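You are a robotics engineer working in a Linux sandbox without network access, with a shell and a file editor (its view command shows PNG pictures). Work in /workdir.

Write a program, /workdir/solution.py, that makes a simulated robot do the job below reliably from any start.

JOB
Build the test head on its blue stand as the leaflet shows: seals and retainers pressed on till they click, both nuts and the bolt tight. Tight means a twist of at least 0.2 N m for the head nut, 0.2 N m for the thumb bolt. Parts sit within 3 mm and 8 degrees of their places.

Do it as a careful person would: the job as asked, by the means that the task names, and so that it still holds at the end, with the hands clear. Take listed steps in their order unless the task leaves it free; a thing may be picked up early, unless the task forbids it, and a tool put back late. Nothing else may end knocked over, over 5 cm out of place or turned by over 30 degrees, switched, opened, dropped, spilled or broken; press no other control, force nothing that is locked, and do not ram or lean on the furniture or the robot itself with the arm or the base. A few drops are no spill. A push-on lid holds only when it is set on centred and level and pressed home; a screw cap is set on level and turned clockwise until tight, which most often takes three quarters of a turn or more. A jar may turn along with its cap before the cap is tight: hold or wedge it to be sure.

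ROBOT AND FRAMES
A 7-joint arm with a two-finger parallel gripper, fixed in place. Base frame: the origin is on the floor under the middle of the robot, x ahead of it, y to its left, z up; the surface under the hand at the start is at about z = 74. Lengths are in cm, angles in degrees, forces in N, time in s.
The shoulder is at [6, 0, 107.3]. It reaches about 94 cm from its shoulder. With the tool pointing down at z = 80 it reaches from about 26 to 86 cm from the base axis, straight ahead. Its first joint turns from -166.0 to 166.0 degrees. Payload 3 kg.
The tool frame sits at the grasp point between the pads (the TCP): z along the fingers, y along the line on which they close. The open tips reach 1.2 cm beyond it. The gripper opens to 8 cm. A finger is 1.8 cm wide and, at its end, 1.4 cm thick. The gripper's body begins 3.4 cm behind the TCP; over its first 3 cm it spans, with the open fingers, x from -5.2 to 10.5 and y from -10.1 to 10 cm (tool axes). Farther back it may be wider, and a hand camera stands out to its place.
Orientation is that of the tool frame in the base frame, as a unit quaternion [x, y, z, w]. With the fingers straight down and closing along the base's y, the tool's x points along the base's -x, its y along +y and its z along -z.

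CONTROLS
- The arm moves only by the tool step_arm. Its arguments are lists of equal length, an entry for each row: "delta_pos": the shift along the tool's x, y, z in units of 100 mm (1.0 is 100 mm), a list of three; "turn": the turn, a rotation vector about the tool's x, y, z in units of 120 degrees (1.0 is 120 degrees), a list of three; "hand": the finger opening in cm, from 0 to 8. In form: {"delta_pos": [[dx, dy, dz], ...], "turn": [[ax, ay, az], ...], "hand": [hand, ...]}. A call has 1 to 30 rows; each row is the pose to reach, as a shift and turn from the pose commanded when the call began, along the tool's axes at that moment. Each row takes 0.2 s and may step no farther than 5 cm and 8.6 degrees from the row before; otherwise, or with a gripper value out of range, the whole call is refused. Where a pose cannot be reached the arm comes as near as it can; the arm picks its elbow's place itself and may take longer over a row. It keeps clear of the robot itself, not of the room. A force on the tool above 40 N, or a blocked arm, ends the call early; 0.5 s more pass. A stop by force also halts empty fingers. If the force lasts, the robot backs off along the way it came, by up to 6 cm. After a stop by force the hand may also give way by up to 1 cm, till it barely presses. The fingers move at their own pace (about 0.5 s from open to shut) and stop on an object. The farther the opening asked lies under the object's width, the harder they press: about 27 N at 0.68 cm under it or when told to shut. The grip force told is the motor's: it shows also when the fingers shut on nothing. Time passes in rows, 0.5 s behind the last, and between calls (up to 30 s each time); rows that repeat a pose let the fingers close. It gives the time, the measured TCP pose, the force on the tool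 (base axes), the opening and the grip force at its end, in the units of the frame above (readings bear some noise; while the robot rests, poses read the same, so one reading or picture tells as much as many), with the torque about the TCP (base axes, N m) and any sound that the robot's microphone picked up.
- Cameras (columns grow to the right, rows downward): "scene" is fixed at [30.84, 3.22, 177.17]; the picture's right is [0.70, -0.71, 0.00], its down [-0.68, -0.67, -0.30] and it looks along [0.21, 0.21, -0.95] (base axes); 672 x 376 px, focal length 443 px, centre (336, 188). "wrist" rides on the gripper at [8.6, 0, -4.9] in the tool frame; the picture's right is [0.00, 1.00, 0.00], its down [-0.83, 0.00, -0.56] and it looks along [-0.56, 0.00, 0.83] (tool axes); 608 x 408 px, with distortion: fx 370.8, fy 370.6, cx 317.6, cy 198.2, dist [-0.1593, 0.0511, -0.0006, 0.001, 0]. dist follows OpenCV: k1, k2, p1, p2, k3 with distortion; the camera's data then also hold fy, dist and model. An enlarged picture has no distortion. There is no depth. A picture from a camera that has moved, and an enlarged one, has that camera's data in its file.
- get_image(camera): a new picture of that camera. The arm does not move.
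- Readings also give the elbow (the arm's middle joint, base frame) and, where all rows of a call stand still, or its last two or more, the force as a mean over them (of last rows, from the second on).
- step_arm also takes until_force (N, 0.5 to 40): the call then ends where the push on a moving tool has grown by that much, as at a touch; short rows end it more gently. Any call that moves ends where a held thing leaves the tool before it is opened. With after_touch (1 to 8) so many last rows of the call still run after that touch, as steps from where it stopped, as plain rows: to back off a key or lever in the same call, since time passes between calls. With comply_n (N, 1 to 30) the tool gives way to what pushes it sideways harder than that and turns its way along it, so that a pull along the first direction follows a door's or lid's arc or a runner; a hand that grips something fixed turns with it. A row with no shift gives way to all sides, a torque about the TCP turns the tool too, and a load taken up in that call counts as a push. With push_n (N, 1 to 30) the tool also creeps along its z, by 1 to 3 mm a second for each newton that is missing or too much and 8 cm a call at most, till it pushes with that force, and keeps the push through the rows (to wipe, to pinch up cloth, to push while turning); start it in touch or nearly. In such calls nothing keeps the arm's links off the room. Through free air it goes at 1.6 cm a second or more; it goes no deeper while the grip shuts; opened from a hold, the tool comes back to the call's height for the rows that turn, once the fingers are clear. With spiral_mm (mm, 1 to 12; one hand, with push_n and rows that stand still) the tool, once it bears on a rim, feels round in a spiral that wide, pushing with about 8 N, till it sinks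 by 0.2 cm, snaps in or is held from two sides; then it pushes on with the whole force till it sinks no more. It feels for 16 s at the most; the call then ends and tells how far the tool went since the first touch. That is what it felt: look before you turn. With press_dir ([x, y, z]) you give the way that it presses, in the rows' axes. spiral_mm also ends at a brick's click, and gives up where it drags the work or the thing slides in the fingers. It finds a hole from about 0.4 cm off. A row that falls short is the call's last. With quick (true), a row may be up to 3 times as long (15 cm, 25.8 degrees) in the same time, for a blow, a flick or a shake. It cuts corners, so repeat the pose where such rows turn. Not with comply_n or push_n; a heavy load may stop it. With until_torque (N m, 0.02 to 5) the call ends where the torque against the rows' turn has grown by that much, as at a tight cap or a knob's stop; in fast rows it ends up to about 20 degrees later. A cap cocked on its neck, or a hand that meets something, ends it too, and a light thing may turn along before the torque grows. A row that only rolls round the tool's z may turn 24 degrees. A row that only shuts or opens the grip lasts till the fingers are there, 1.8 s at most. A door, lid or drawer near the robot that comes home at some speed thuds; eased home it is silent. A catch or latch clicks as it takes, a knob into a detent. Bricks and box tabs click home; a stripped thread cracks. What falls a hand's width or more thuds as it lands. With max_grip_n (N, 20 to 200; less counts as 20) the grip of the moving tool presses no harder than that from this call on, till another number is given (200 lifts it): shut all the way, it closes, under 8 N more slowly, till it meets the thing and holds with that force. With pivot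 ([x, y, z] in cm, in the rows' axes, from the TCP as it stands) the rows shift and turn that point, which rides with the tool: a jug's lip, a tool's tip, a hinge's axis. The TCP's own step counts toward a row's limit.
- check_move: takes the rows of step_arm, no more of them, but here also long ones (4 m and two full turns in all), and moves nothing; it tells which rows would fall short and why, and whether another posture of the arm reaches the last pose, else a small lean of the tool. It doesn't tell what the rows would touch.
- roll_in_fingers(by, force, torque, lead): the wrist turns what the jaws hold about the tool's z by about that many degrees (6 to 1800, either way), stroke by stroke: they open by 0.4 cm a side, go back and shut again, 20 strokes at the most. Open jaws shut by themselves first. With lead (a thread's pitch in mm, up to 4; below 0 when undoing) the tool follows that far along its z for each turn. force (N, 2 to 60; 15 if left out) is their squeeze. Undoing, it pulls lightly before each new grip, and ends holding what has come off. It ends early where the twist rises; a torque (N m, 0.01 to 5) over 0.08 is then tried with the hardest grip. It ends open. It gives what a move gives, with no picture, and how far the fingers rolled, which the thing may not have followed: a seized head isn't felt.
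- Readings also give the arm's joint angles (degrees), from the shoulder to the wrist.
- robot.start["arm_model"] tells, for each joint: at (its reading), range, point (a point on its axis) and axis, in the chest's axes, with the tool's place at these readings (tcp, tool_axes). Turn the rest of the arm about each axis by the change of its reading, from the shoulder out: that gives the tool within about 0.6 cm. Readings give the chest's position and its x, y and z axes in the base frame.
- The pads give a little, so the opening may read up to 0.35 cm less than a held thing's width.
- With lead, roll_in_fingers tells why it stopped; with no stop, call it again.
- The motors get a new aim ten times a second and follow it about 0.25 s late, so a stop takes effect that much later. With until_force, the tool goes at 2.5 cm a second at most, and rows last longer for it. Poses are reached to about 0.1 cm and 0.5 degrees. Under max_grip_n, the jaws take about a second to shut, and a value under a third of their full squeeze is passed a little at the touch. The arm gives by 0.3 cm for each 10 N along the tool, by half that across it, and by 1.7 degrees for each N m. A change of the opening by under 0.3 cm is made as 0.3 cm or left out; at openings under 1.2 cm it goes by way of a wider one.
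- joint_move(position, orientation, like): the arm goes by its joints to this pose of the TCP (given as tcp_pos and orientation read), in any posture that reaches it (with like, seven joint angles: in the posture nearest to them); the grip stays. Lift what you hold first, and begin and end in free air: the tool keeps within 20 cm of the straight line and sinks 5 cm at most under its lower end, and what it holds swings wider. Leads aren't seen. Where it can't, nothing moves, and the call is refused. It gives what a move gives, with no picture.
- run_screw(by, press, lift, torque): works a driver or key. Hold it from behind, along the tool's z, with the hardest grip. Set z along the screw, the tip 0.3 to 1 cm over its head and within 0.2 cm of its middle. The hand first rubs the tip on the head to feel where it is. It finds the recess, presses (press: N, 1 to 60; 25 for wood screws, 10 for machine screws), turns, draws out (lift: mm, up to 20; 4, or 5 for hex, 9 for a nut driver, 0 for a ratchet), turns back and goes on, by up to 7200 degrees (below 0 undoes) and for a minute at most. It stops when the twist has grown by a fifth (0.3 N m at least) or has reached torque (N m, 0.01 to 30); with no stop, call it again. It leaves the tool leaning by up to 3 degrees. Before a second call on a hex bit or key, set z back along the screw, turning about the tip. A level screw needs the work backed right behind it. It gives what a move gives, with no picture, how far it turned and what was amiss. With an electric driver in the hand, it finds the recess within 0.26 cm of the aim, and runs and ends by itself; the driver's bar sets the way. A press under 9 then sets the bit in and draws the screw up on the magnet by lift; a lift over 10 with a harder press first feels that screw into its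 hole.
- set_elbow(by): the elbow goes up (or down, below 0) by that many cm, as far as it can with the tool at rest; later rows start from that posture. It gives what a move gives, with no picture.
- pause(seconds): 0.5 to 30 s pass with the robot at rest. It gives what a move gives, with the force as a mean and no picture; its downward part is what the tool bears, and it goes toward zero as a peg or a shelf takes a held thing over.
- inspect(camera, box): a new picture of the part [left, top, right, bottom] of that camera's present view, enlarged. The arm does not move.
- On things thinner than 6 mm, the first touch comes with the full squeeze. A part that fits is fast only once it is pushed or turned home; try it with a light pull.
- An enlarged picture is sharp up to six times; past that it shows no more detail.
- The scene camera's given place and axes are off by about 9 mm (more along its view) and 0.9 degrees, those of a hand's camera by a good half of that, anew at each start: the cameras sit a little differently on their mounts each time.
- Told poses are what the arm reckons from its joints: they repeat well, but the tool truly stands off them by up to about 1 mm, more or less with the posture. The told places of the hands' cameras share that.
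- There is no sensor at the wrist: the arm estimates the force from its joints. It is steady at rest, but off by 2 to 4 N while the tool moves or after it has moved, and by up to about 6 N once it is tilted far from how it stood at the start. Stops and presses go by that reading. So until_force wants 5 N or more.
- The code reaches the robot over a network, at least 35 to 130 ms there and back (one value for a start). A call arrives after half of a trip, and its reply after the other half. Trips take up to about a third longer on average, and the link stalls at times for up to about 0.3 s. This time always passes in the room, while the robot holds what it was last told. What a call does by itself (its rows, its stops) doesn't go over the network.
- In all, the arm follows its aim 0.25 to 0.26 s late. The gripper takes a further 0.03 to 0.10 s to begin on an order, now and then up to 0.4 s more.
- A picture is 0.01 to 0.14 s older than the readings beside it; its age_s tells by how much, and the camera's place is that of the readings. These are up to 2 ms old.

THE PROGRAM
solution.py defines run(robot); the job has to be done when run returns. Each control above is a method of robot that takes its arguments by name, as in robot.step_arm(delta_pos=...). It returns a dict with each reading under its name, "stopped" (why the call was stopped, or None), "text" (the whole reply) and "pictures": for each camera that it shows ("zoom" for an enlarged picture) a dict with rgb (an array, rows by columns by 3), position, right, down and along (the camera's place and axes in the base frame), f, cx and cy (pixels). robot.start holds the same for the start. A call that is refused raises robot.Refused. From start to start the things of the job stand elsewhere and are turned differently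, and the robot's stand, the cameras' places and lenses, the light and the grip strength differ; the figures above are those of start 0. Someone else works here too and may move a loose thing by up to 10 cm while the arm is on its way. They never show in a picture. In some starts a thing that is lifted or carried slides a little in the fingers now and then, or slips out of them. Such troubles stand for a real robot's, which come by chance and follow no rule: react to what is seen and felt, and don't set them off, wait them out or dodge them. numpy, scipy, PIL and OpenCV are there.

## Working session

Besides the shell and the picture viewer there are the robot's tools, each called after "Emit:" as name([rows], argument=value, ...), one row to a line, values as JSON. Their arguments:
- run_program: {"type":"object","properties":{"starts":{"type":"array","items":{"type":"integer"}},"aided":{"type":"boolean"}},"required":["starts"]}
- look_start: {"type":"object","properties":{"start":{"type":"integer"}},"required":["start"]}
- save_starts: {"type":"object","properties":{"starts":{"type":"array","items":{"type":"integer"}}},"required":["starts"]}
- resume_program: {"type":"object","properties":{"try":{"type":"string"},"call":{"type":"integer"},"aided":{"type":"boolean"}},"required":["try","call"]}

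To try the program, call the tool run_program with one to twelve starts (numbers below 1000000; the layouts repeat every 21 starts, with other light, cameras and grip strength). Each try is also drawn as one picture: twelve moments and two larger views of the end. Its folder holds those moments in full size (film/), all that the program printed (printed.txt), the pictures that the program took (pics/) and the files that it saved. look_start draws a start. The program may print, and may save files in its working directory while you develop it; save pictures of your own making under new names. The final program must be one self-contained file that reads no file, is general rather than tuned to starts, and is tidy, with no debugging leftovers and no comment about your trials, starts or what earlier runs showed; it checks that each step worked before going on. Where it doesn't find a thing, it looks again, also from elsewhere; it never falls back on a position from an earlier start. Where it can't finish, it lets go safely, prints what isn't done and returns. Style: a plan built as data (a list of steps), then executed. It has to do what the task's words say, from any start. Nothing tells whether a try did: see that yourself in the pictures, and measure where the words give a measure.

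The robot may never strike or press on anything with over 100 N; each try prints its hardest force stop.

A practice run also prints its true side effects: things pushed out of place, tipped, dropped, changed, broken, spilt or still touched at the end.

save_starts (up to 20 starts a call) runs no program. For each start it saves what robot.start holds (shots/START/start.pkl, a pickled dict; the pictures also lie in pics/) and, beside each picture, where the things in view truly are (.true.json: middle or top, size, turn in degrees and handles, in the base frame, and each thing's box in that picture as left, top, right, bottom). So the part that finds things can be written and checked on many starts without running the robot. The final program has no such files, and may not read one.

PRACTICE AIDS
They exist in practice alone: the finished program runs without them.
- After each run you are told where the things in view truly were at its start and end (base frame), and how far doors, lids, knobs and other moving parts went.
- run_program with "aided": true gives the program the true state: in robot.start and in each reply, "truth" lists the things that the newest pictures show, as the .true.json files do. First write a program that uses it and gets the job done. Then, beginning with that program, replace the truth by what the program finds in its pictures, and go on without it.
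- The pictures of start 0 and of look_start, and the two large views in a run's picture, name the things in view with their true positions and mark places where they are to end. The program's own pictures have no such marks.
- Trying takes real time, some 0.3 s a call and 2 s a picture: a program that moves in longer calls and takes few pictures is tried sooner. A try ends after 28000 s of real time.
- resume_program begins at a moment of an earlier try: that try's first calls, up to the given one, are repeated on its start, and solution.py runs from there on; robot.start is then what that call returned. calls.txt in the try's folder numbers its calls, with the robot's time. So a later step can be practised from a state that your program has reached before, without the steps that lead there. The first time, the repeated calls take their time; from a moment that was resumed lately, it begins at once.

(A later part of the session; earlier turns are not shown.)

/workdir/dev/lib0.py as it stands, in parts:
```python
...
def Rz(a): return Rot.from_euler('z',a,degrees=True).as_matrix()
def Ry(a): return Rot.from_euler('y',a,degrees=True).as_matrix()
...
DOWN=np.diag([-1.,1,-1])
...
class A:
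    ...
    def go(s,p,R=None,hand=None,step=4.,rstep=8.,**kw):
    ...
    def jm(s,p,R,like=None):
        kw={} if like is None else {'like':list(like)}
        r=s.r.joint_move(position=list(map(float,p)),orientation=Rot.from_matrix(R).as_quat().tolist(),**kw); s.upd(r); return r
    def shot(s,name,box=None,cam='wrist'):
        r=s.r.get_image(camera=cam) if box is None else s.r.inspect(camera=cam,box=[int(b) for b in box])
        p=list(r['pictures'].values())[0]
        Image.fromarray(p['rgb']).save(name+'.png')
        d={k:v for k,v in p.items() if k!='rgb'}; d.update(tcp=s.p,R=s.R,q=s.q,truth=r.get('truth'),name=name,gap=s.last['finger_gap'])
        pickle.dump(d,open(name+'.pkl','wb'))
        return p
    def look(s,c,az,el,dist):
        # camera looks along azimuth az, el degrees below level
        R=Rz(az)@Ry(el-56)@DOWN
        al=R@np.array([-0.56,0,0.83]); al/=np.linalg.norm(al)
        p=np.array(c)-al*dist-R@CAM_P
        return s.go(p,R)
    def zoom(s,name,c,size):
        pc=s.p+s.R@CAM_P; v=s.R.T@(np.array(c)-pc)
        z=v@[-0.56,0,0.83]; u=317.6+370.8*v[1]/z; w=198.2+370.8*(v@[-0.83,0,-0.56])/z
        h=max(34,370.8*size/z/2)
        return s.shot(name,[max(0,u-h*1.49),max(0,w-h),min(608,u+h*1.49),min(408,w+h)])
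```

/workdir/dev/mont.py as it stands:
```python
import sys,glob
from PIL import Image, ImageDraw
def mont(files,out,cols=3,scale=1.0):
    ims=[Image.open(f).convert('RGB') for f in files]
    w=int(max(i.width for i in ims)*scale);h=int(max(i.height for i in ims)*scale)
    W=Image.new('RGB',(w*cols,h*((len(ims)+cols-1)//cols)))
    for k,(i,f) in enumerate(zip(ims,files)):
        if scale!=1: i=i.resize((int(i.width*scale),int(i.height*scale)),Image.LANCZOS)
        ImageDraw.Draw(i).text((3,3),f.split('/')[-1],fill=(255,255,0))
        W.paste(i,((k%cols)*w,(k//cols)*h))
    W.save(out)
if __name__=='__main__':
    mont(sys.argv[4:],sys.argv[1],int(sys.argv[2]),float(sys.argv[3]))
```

View /tmp/a.png

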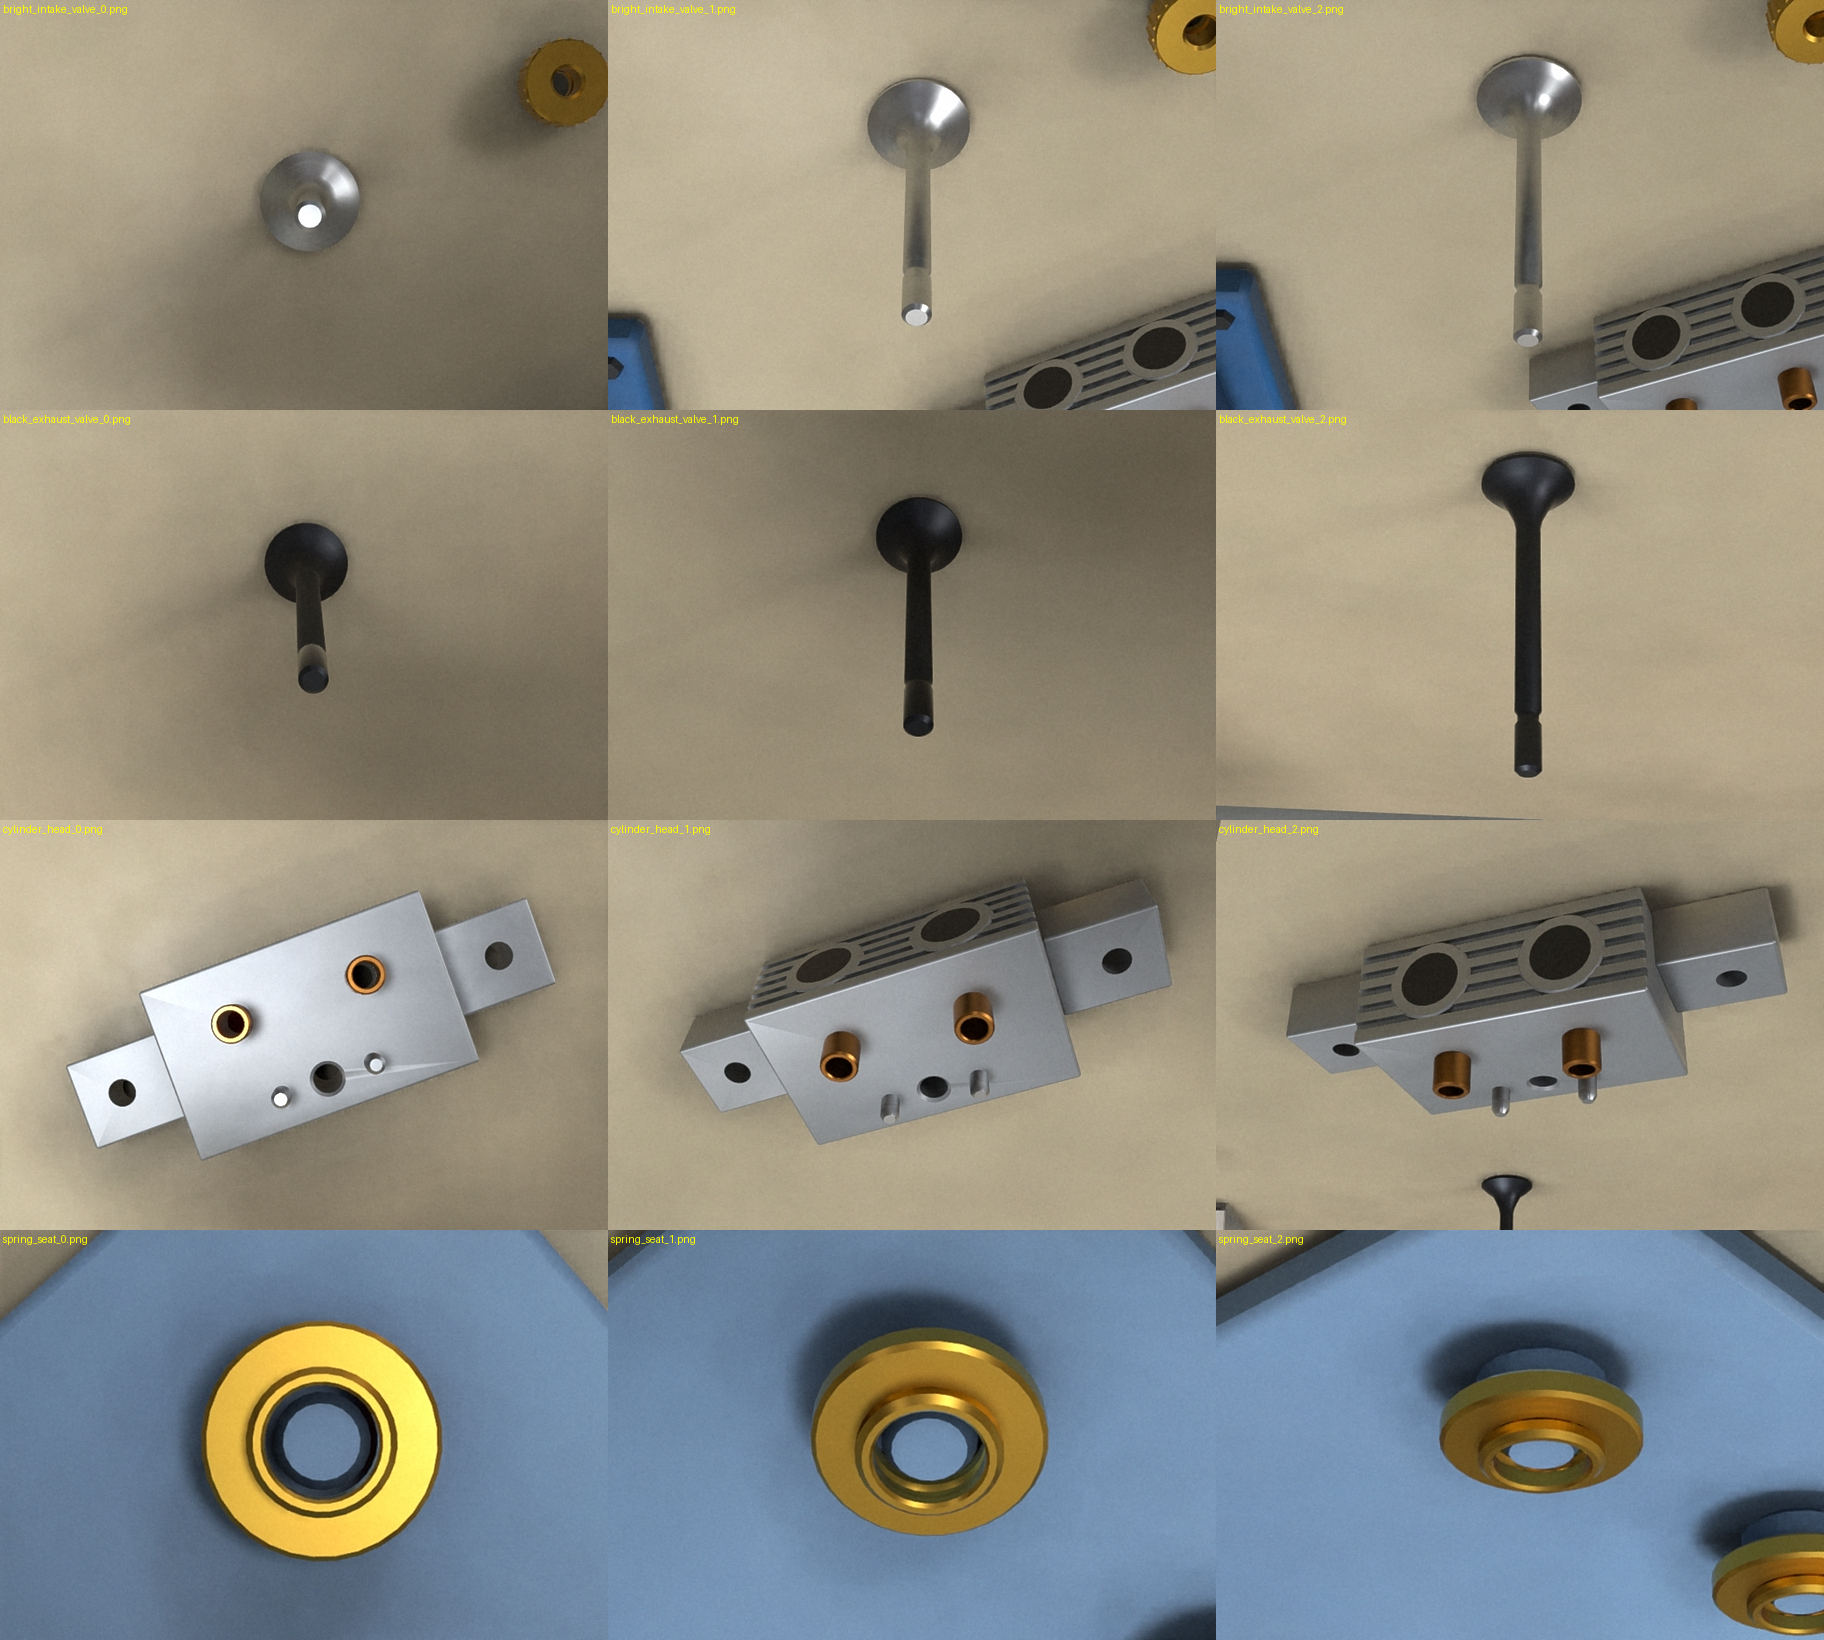

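View /tmp/b.png

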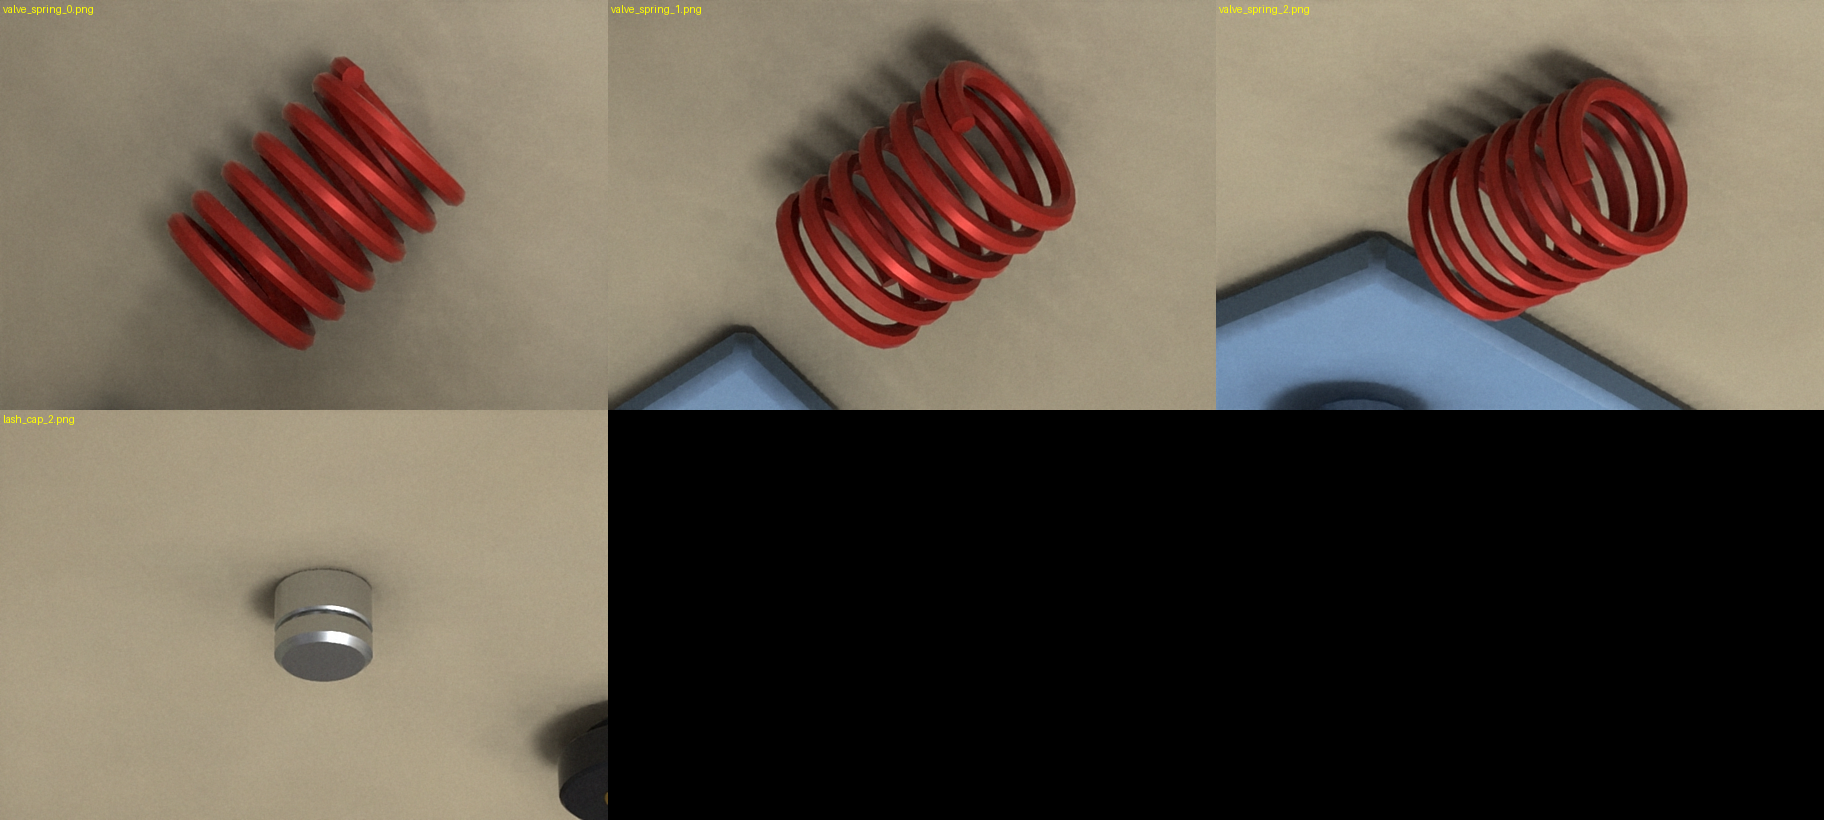

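```bash
cd /workdir; cat > dev/e2.py <<'EOF'
def run(robot):
    a=A(robot)
    T=list(robot.start['truth'])
    def near(n,xy): 
        return min([t for t in T if t['name']==n],key=lambda t:np.hypot(*(np.array(t['centre'][:2])-xy)))
    L=[('seal',[74.2,7.4,75.3],3,[(0,75,22),(0,40,22),(0,20,22)]),
       ('ret',[67.9,22.5,74.5],3,[(0,85,22),(0,50,22),(0,20,26)]),
       ('nut',[56.7,48.2,74.7],3,[(0,80,22),(0,50,22),(0,20,24)]),
       ('bolt',[67.3,31.4,74.9],9,[(0,80,24),(-40,56,24),(40,40,26)]),
       ('carrier',[81,-3.8,78.5],10,[(0,70,24),(0,30,28),(50,35,28),(-50,35,28),(80,56,24),(-80,56,24)]),
       ('stand',[58,28,76],15,[(0,88,30),(20,56,30),(20,30,30)]),
       ('tube',[83.5,2,77],8,[(0,56,24),(0,30,28)]),
       ('pins',[80,10,75.5],6,[(0,56,24)])]
    for n,c,sz,views in L:
        c=np.array(c); az=np.degrees(np.arctan2(c[1],c[0]))
        a.go([a.p[0],a.p[1],100])
        for k,(daz,el,d) in enumerate(views):
            r=a.look(c,az+daz,el,d)
            print(n,k,r['tcp_pos'],r['stopped'],r['joint angles'])
            try: a.zoom(f'{n}_{k}',c,sz)
            except Exception as e: print(e, r['text'])
    print(a.last['truth'])
EOF
cat dev/lib0.py dev/e2.py > solution.py
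```

```text
(no output)
```

Emit:
run_program(starts=[2], aided=true)

```text
start 2: the program ran to its end; ended at 75 s after 56 calls; force stops 0; side effects: none; picture: runs/006_start2/film.png
truly, at the start (base frame, cm): bright intake valve middle [30.9, 31.6, 78.5], turned -138.0 degrees; black exhaust valve middle [46.5, 61.1, 78.5], turned 112.0 degrees; cylinder head middle [33.3, 45.2, 76.4], turned -17.0 degrees; spring seat middle [62.9, 4.9, 75.8], turned -45.0 degrees; valve spring middle [55.0, 7.1, 75.2], turned 51.0 degrees; lash cap middle [80.5, -19.1, 74.5], turned -86.0 degrees; spring seat middle [67.2, 9.2, 75.8], turned -45.0 degrees; valve spring middle [50.4, 15.9, 75.6], turned 33.0 degrees; lash cap middle [69.9, -11.9, 74.5], turned -81.0 degrees; rocker carrier middle [81.0, -3.8, 78.5], turned 8.0 degrees; spring retainer middle [85.7, -15.5, 74.5], turned 73.0 degrees; head nut middle [22.8, 34.5, 74.7], turned -49.0 degrees; stem seal middle [74.2, 7.4, 75.3], turned 136.0 degrees; spring retainer middle [67.9, 22.5, 74.5], turned -29.0 degrees; head nut middle [56.7, 48.2, 74.7], turned 53.0 degrees; thumb bolt middle [67.3, 31.4, 74.9], turned -1.0 degrees
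truly, at the end (base frame, cm): bright intake valve middle [30.9, 31.6, 78.5], turned -138.0 degrees; black exhaust valve middle [46.5, 61.1, 78.5], turned 112.0 degrees; cylinder head middle [33.3, 45.2, 76.4], turned -17.0 degrees; spring seat middle [67.2, 9.2, 75.8], turned -45.0 degrees; valve spring middle [50.4, 15.9, 75.6], turned 33.0 degrees; rocker carrier middle [81.0, -3.8, 78.5], turned 8.0 degrees; spring retainer middle [85.7, -15.5, 74.5], turned 73.0 degrees; head nut middle [22.8, 34.5, 74.7], turned -49.0 degrees; stem seal middle [74.2, 7.4, 75.3], turned 136.0 degrees; spring retainer middle [67.9, 22.5, 74.5], turned -29.0 degrees; head nut middle [56.7, 48.2, 74.7], turned 53.0 degrees; thumb bolt middle [67.3, 31.4, 74.9], turned -1.0 degrees; kitting board middle [75.0, 4.2, 76.9], turned -45.0 degrees; leaflet middle [83.2, 47.8, 87.3], turned -41.0 degrees
.2, 12.5, 76.3, 132.5, -17.4, 45.9, -7.3]
stand 2 [46.79, 16.56, 90.36] None [-79.1, 14.7, 90.1, 161.6, -23.5, -3.0, -14.0]
tube 0 [78.64, 2.04, 91.87] None [-26.4, 48.8, 39.4, 78.8, -31.8, 64.3, 16.0]
tube 1 [69.14, 1.62, 90.24] None [-33.5, 26.4, 30.6, 123.4, -50.7, 11.1, 38.0]
pins 0 [75.22, 9.38, 90.52] None [-24.6, 44.9, 41.1, 89.0, -33.0, 58.6, 18.9]
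[{'name': 'bright intake valve', 'centre': [30.9, 31.6, 78.5], 'size': [3.2, 3.2, 9.0], 'yaw': -138.0, 'tilt': 0, 'foot_top_z': [74.0, 83.0]}, {'name': 'black exhaust valve', 'centre': [46.5, 61.1, 78.5], 'size': [2.7, 2.7, 9.0], 'yaw': 112.0, 'tilt': 0, 'foot_top_z': [74.0, 83.0]}, {'name': 'cylinder head', 'centre': [33.3, 45.2, 76.4], 'size': [16.2, 5.6, 4.8], 'yaw': -17.0, 'tilt': 0, 'foot_top_z': [74.0, 78.7]}, {'name': 'spring seat', 'centre': [62.9, 4.9, 75.8], 'size': [2.7, 2.6, 0.7], 'yaw': -45.0, 'tilt': 0, 'foot_top_z': [75.5, 76.2]}, {'name': 'valve spring', 'centre': [55.0, 7.1, 75.2], 'size': [2.4, 2.3, 3.2], 'yaw': 51.0, 'tilt': 90, 'foot_top_z': [73.5, 76.8]}, {'name': 'lash cap', 'centre': [80.5, -19.1, 74.5], 'size': [1.3, 1.3, 1.0], 'yaw': -86.0, 'tilt': 0, 'foot_top_z': [74.0, 75.0]}, {'name': 'spring seat', 'centre': [67.2, 9.2, 75.8], 'size': [2.7, 2.6, 0.7], 'yaw': -45.0, 'tilt': 0, 'foot_top_z': [75.5, 76.2]}, {'name': 'valve spring', 'centre': [50.4, 15.9, 75.6], 'size': [2.4, 2.3, 3.2], 'yaw': 33.0, 'tilt': 0, 'foot_top_z': [74.0, 77.2]}, {'name': 'lash cap', 'centre': [69.9, -11.9, 74.5], 'size': [1.3, 1.3, 1.0], 'yaw': -81.0, 'tilt': 0, 'foot_top_z': [74.0, 75.0]}, {'name': 'rocker carrier', 'centre': [81.0, -3.8, 78.5], 'size': [6.2, 5.1, 7.4], 'yaw': 8.0, 'tilt': 0, 'foot_top_z': [74.8, 82.2]}, {'name': 'spring retainer', 'centre': [85.7, -15.5, 74.5], 'size': [2.5, 2.4, 1.0], 'yaw': 73.0, 'tilt': 0, 'foot_top_z': [74.0, 75.0]}, {'name': 'head nut', 'centre': [22.8, 34.5, 74.7], 'size': [2.6, 2.5, 1.5], 'yaw': -49.0, 'tilt': 0, 'foot_top_z': [74.0, 75.5]}, {'name': 'stem seal', 'centre': [74.2, 7.4, 75.3], 'size': [1.6, 1.5, 1.0], 'yaw': 136.0, 'tilt': 0, 'foot_top_z': [74.8, 75.8]}, {'name': 'spring retainer', 'centre': [67.9, 22.5, 74.5],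 'size': [2.5, 2.4, 1.0], 'yaw': -29.0, 'tilt': 0, 'foot_top_z': [74.0, 75.0]}, {'name': 'head nut', 'centre': [56.7, 48.2, 74.7], 'size': [2.6, 2.5, 1.5], 'yaw': 53.0, 'tilt': 0, 'foot_top_z': [74.0, 75.5]}, {'name': 'thumb bolt', 'centre': [67.3, 31.4, 74.9], 'size': [2.6, 2.6, 9.9], 'yaw': -1.0, 'tilt': 84, 'foot_top_z': [72.8, 76.9]}]
```

```bash
cd /workdir; grep -v '^\[' runs/006_start2/printed.txt | cut -c1-200; python3 dev/mont.py /tmp/a.png 3 1 runs/006_start2/{seal*,ret*,nut*,bolt*}.png;  python3 dev/mont.py /tmp/b.png 3 1 runs/006_start2/{carr*,stand*,tube*,pins*}.png
```

```text
seal 0 [75.11, 7.53, 89.07] None [17.1, 52.6, -17.7, 64.2, 13.3, 84.4, -5.6]
seal 1 [66.92, 6.72, 87.12] None [25.6, 24.6, -17.5, 124.8, 21.4, 16.1, -15.0]
seal 2 [63.4, 6.28, 83.9] None [-9.2, 30.1, 21.3, 137.7, 26.4, -24.8, -27.2]
ret 0 [70.99, 23.43, 88.02] None [26.8, 66.3, -17.6, 40.5, 14.8, 103.5, -3.3]
ret 1 [63.07, 20.99, 87.4] None [43.5, 26.0, -23.3, 118.8, 18.5, 32.5, -10.7]
ret 2 [53.96, 17.88, 84.49] None [-0.1, 25.0, 26.2, 150.2, 23.8, -31.9, -22.6]
nut 0 [58.2, 49.1, 88.65] None [33.7, 75.6, 37.0, 25.8, -32.4, 106.6, 9.0]
nut 1 [52.78, 45.06, 87.57] None [1.2, 40.8, 46.7, 107.3, -43.2, 44.0, 30.3]
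nut 2 [47.04, 39.9, 83.96] None [7.7, 30.2, 29.7, 123.2, -126.3, 10.0, 113.1]
bolt 0 [68.9, 32.07, 90.64] None [13.3, 65.9, 33.4, 41.8, -26.2, 101.8, 10.1]
bolt 1 [62.67, 32.69, 89.88] None [-0.4, 35.0, 34.3, 102.4, -25.4, 50.1, 60.7]
bolt 2 [62.97, 22.1, 89.3] None [-35.8, 36.9, 55.3, 120.7, -34.7, 30.4, -24.8]
carrier 0 [79.97, -3.79, 94.24] None [-15.6, 62.5, 31.2, 42.1, -26.1, 94.5, 7.7]
carrier 1 [66.66, -3.11, 91.86] None [-38.1, 20.3, 30.7, 129.4, -43.5, 9.4, 32.9]
carrier 2 [72.1, -13.43, 92.97] None [-68.3, 48.7, 61.6, 104.8, -33.0, 42.6, -44.5]
carrier 3 [73.09, 6.58, 93.03] None [-12.7, 29.3, 23.9, 104.2, -43.3, 46.1, 90.5]
carrier 4 [79.93, -8.38, 93.48] None [-36.2, 54.2, 46.8, 71.3, -38.9, 70.8, -66.7]
carrier 5 [80.42, 0.9, 93.51] None [-15.6, 45.8, 23.6, 73.9, -18.7, 63.8, 92.5]
stand 0 [61.37, 29.64, 97.31] None [0.5, 50.8, 44.8, 66.9, -25.3, 105.6, 16.9]
stand 1 [52.28, 22.09, 95.92] None [-50.2, 12.5, 76.3, 132.5, -17.4, 45.9, -7.3]
stand 2 [46.79, 16.56, 90.36] None [-79.1, 14.7, 90.1, 161.6, -23.5, -3.0, -14.0]
tube 0 [78.64, 2.04, 91.87] None [-26.4, 48.8, 39.4, 78.8, -31.8, 64.3, 16.0]
tube 1 [69.14, 1.62, 90.24] None [-33.5, 26.4, 30.6, 123.4, -50.7, 11.1, 38.0]
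pins 0 [75.22, 9.38, 90.52] None [-24.6, 44.9, 41.1, 89.0, -33.0, 58.6, 18.9]
```

View /tmp/a.png

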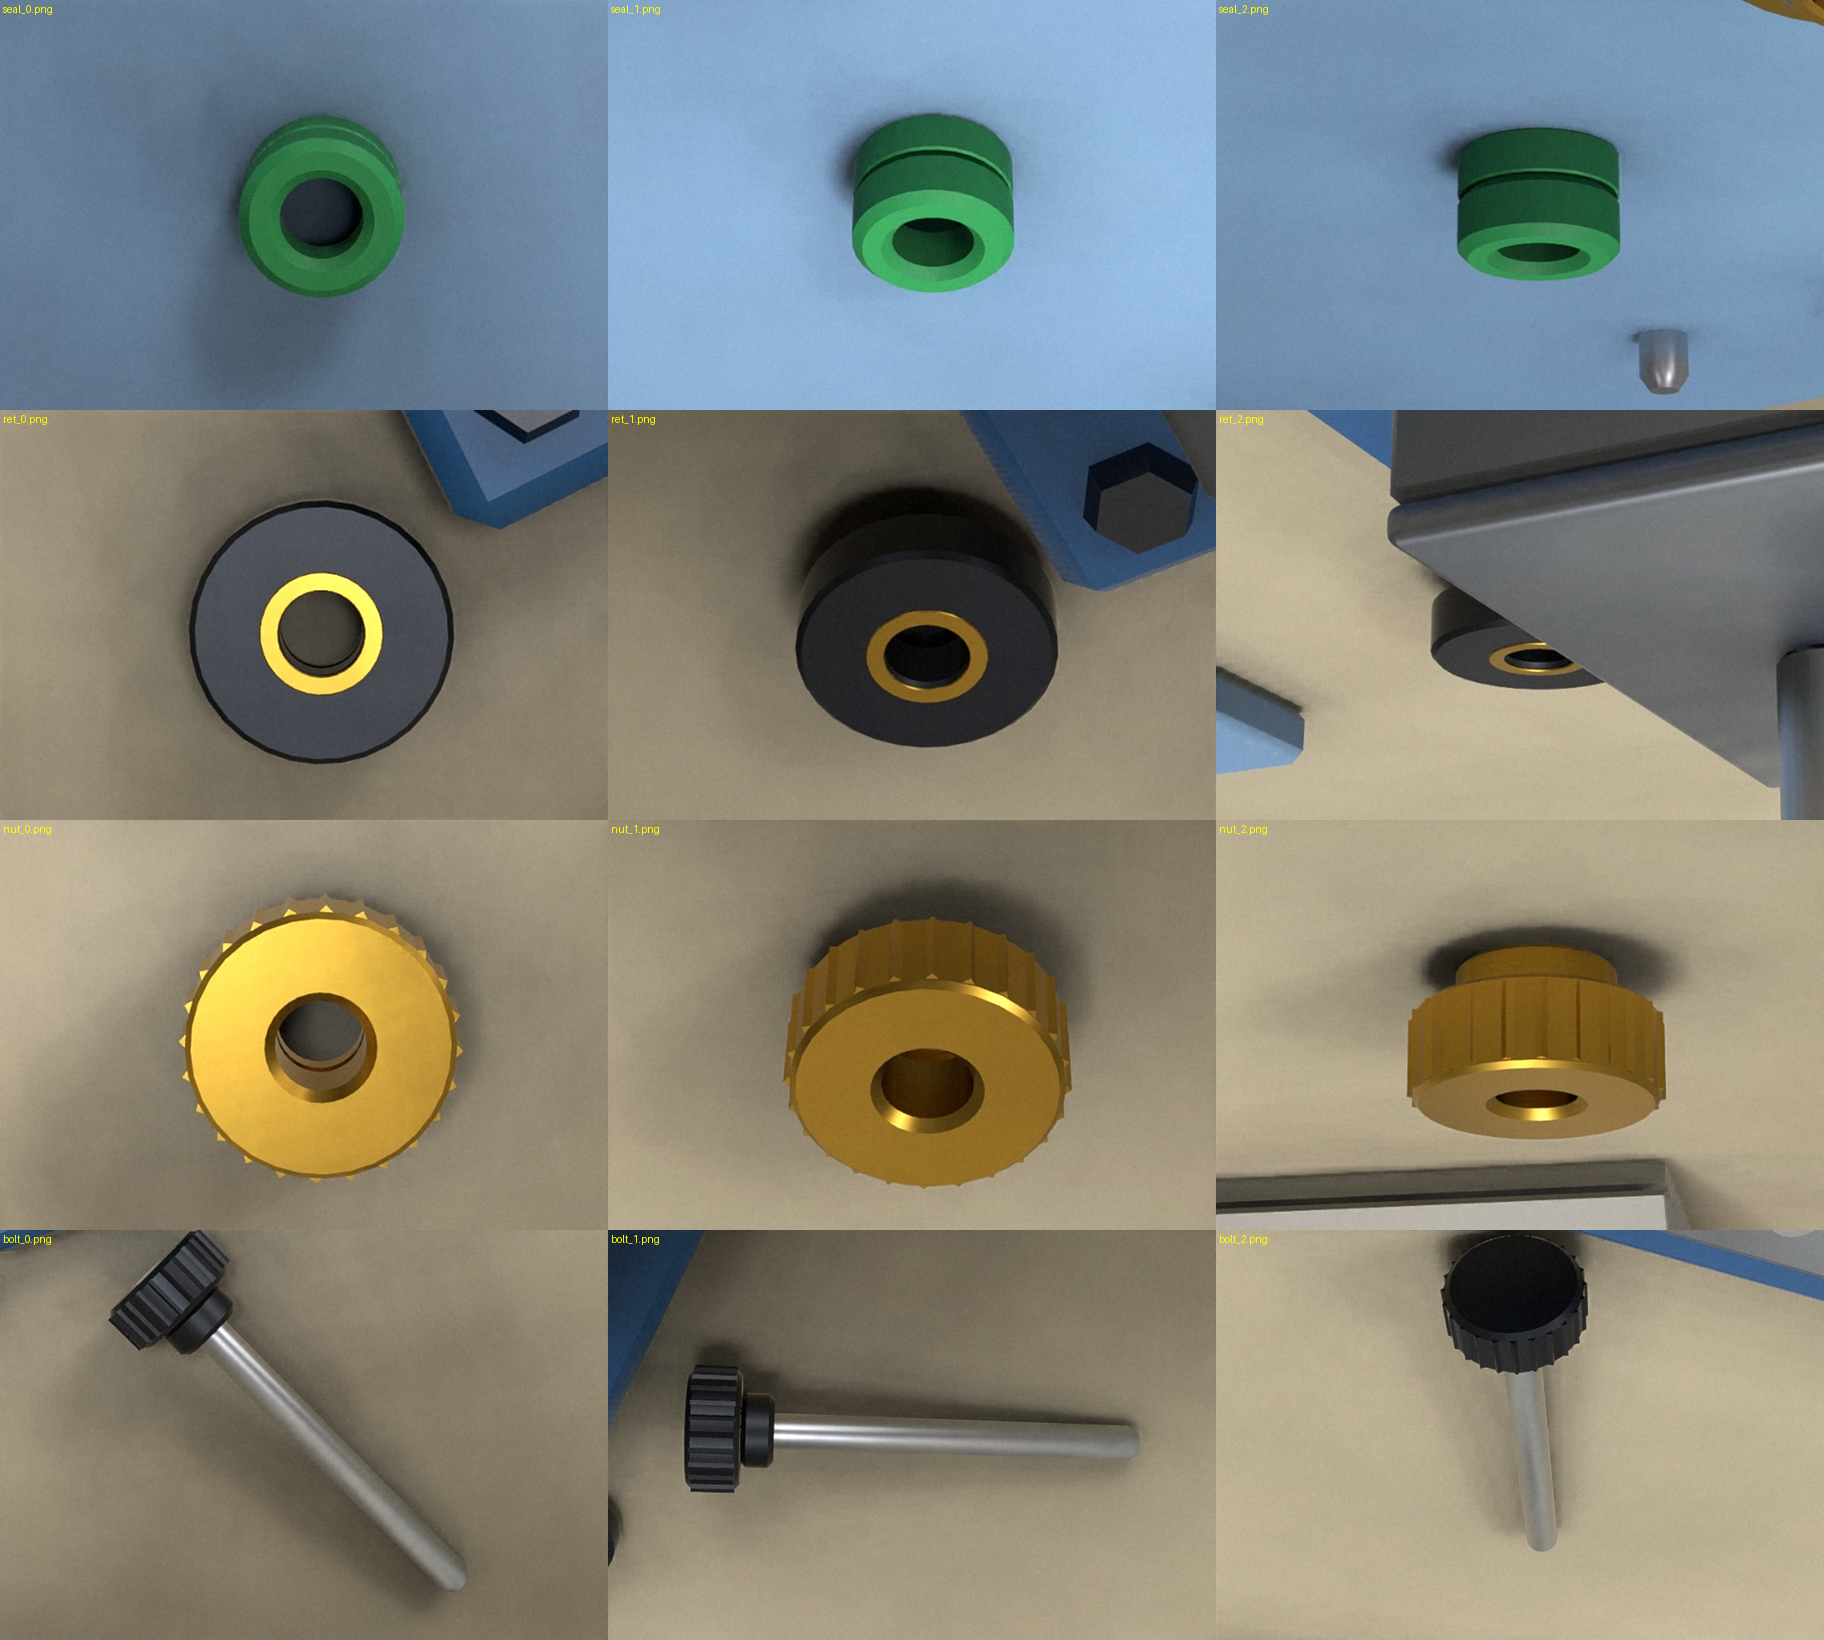

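View /tmp/b.png

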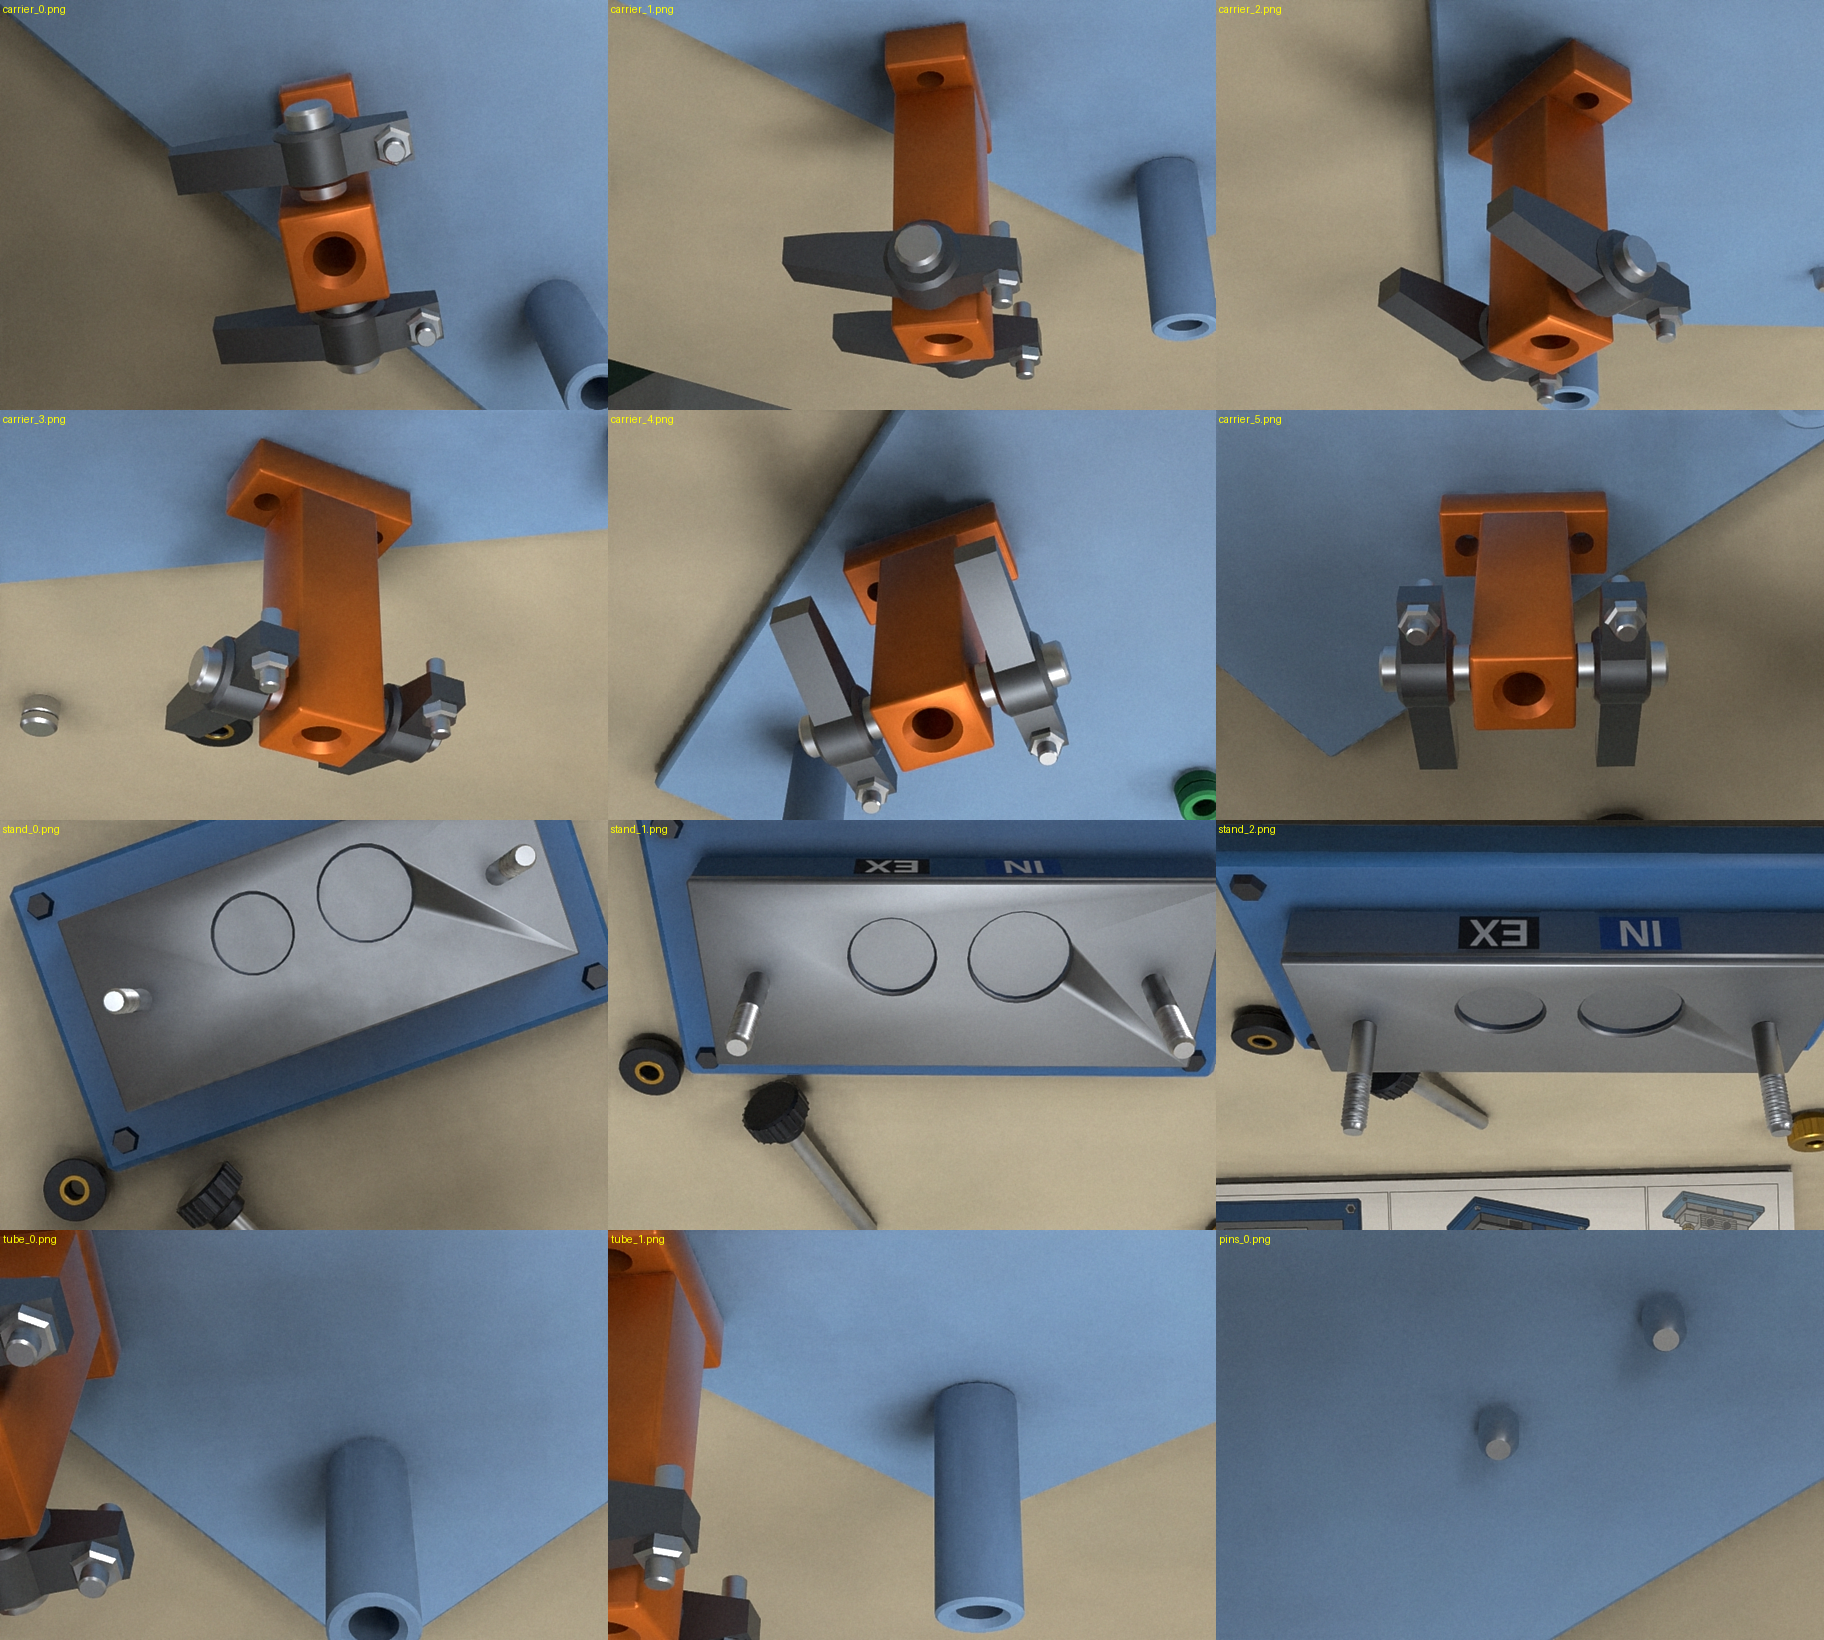

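```bash
cd /workdir; cat > dev/e3.py <<'EOF'
def run(robot):
    a=A(robot)
    sc=robot.start['pictures']['scene']
    def zs(name,c,size):
        v=np.array(c)-sc['position']; z=v@sc['along']; u=sc['cx']+sc['f']*(v@sc['right'])/z; w=sc['cy']+sc['f']*(v@sc['down'])/z
        h=sc['f']*size/z/2
        a.shot(name,[max(0,u-h*1.787),max(0,w-h),min(672,u+h*1.787),min(376,w+h)],cam='scene')
    P=np.array([45,10,100.])
    v=P+[0,0,5]-sc['position']; az=np.degrees(np.arctan2(v[1],v[0])); el=np.degrees(np.arctan2(-v[2],np.hypot(*v[:2])))
    print(az,el)
    a.go([a.p[0],a.p[1],110]); a.go(P+[0,0,8])
    for k,(yaw,hand) in enumerate([(-90,8),(-180,8),(-180,2),(-135,2),(0,2)]):
        R=Rz(az)@Ry(el*1.0)@Rz(yaw)@DOWN
        try:
            r=a.jm(P,R); r=a.go(P,R,hand); r=a.go(P,R,hand)
        except robot.Refused as e: print(e); continue
        print(r['tcp_pos'],r['joint angles'])
        zs(f'h{k}',P-R[:,2]*6,18)
        zs(f'f{k}',P-R[:,2]*2,9)
        if k==0: zs(f'w{k}',P-R[:,2]*12,36)
    a.jm([45,10,100],DOWN,like=[10,-10,0,130,0,55,10])
    for g in [8,4,2,0]:
        a.go(a.p,hand=g);a.go(a.p,hand=g);r=a.go(a.p,hand=g); print(r['finger_gap'])
        a.shot(f'g{g}')
        if g in(2,0): a.shot(f'gz{g}',[218,274,418,408])
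        if g==8: a.shot(f'gz{g}',[40,274,240,408])
EOF
cat dev/lib0.py dev/e3.py > solution.py
```

```text
(no output)
```

Emit:
run_program(starts=[4])

```text
start 4: the program ran to its end; ended at 44 s after 48 calls; force stops 0; side effects: none; picture: runs/007_start4/film.png
truly, at the start (base frame, cm): bright intake valve middle [10.0, 53.3, 78.5], turned 107.0 degrees; black exhaust valve middle [54.0, 42.7, 78.5], turned 148.0 degrees; cylinder head middle [29.5, 35.4, 76.4], turned 125.0 degrees; spring seat middle [54.7, 12.3, 75.8], turned -46.0 degrees; valve spring middle [89.9, 18.5, 75.6], turned 43.0 degrees; lash cap middle [57.2, 46.2, 74.5], turned 126.0 degrees; spring seat middle [59.0, 16.5, 75.8], turned -46.0 degrees; valve spring middle [47.0, 18.8, 75.6], turned 19.0 degrees; lash cap middle [82.4, 7.7, 74.6], turned 44.0 degrees; rocker carrier middle [77.9, 24.5, 77.7], turned 74.0 degrees; stem seal middle [55.9, 22.5, 74.5], turned 132.0 degrees; spring retainer middle [66.5, -9.5, 74.5], turned 57.0 degrees; head nut middle [18.3, 57.8, 74.7], turned 6.0 degrees; stem seal middle [56.2, 2.1, 74.5], turned 114.0 degrees; spring retainer middle [78.6, 2.0, 74.5], turned -114.0 degrees; head nut middle [35.7, 53.4, 74.7], turned 77.0 degrees
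truly, at the end (base frame, cm): bright intake valve middle [10.0, 53.3, 78.5], turned 107.0 degrees; black exhaust valve middle [54.0, 42.7, 78.5], turned 148.0 degrees; cylinder head middle [29.5, 35.4, 76.4], turned 125.0 degrees; spring seat middle [54.7, 12.3, 75.8], turned -46.0 degrees; valve spring middle [89.9, 18.5, 75.6], turned 43.0 degrees; spring seat middle [59.0, 16.5, 75.8], turned -46.0 degrees; valve spring middle [47.0, 18.8, 75.6], turned 19.0 degrees; lash cap middle [82.4, 7.7, 74.6], turned 44.0 degrees; rocker carrier middle [77.9, 24.5, 77.7], turned 74.0 degrees; stem seal middle [55.9, 22.5, 74.5], turned 132.0 degrees; spring retainer middle [66.5, -9.5, 74.5], turned 57.0 degrees; head nut middle [18.3, 57.8, 74.7], turned 6.0 degrees; stem seal middle [56.2, 2.1, 74.5], turned 114.0 degrees; spring retainer middle [78.6, 2.0, 74.5], turned -114.0 degrees; thumb bolt middle [58.6, 5.9, 75.7], turned 166.0 degrees; kitting board middle [66.7, 11.4, 76.9], turned -46.0 degrees
97.05127664764217 31.514515373595405
[45.06, 9.96, 99.98] [41.7, -13.2, -15.3, 144.3, -36.4, 66.2, 40.7]
[45.02, 9.99, 99.96] [-47.6, -43.8, 72.4, 146.8, 12.3, 56.0, 91.7]
[44.97, 9.98, 99.97] [-47.6, -43.8, 72.3, 146.8, 12.3, 56.0, 91.7]
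[44.98, 9.93, 100.03] [-20.8, -20.0, 45.7, 146.8, -19.5, 57.2, 72.0]
[45.04, 10.0, 100.02] [39.4, -13.4, -13.1, 144.5, -36.0, 65.6, -49.7]
8.01
4.0
2.01
0.0
```

```bash
cd /workdir; python3 dev/mont.py /tmp/a.png 3 1 runs/007_start4/{h?,f0,f1,f2,w0,gz?}.png
```

```text
(no output)
```

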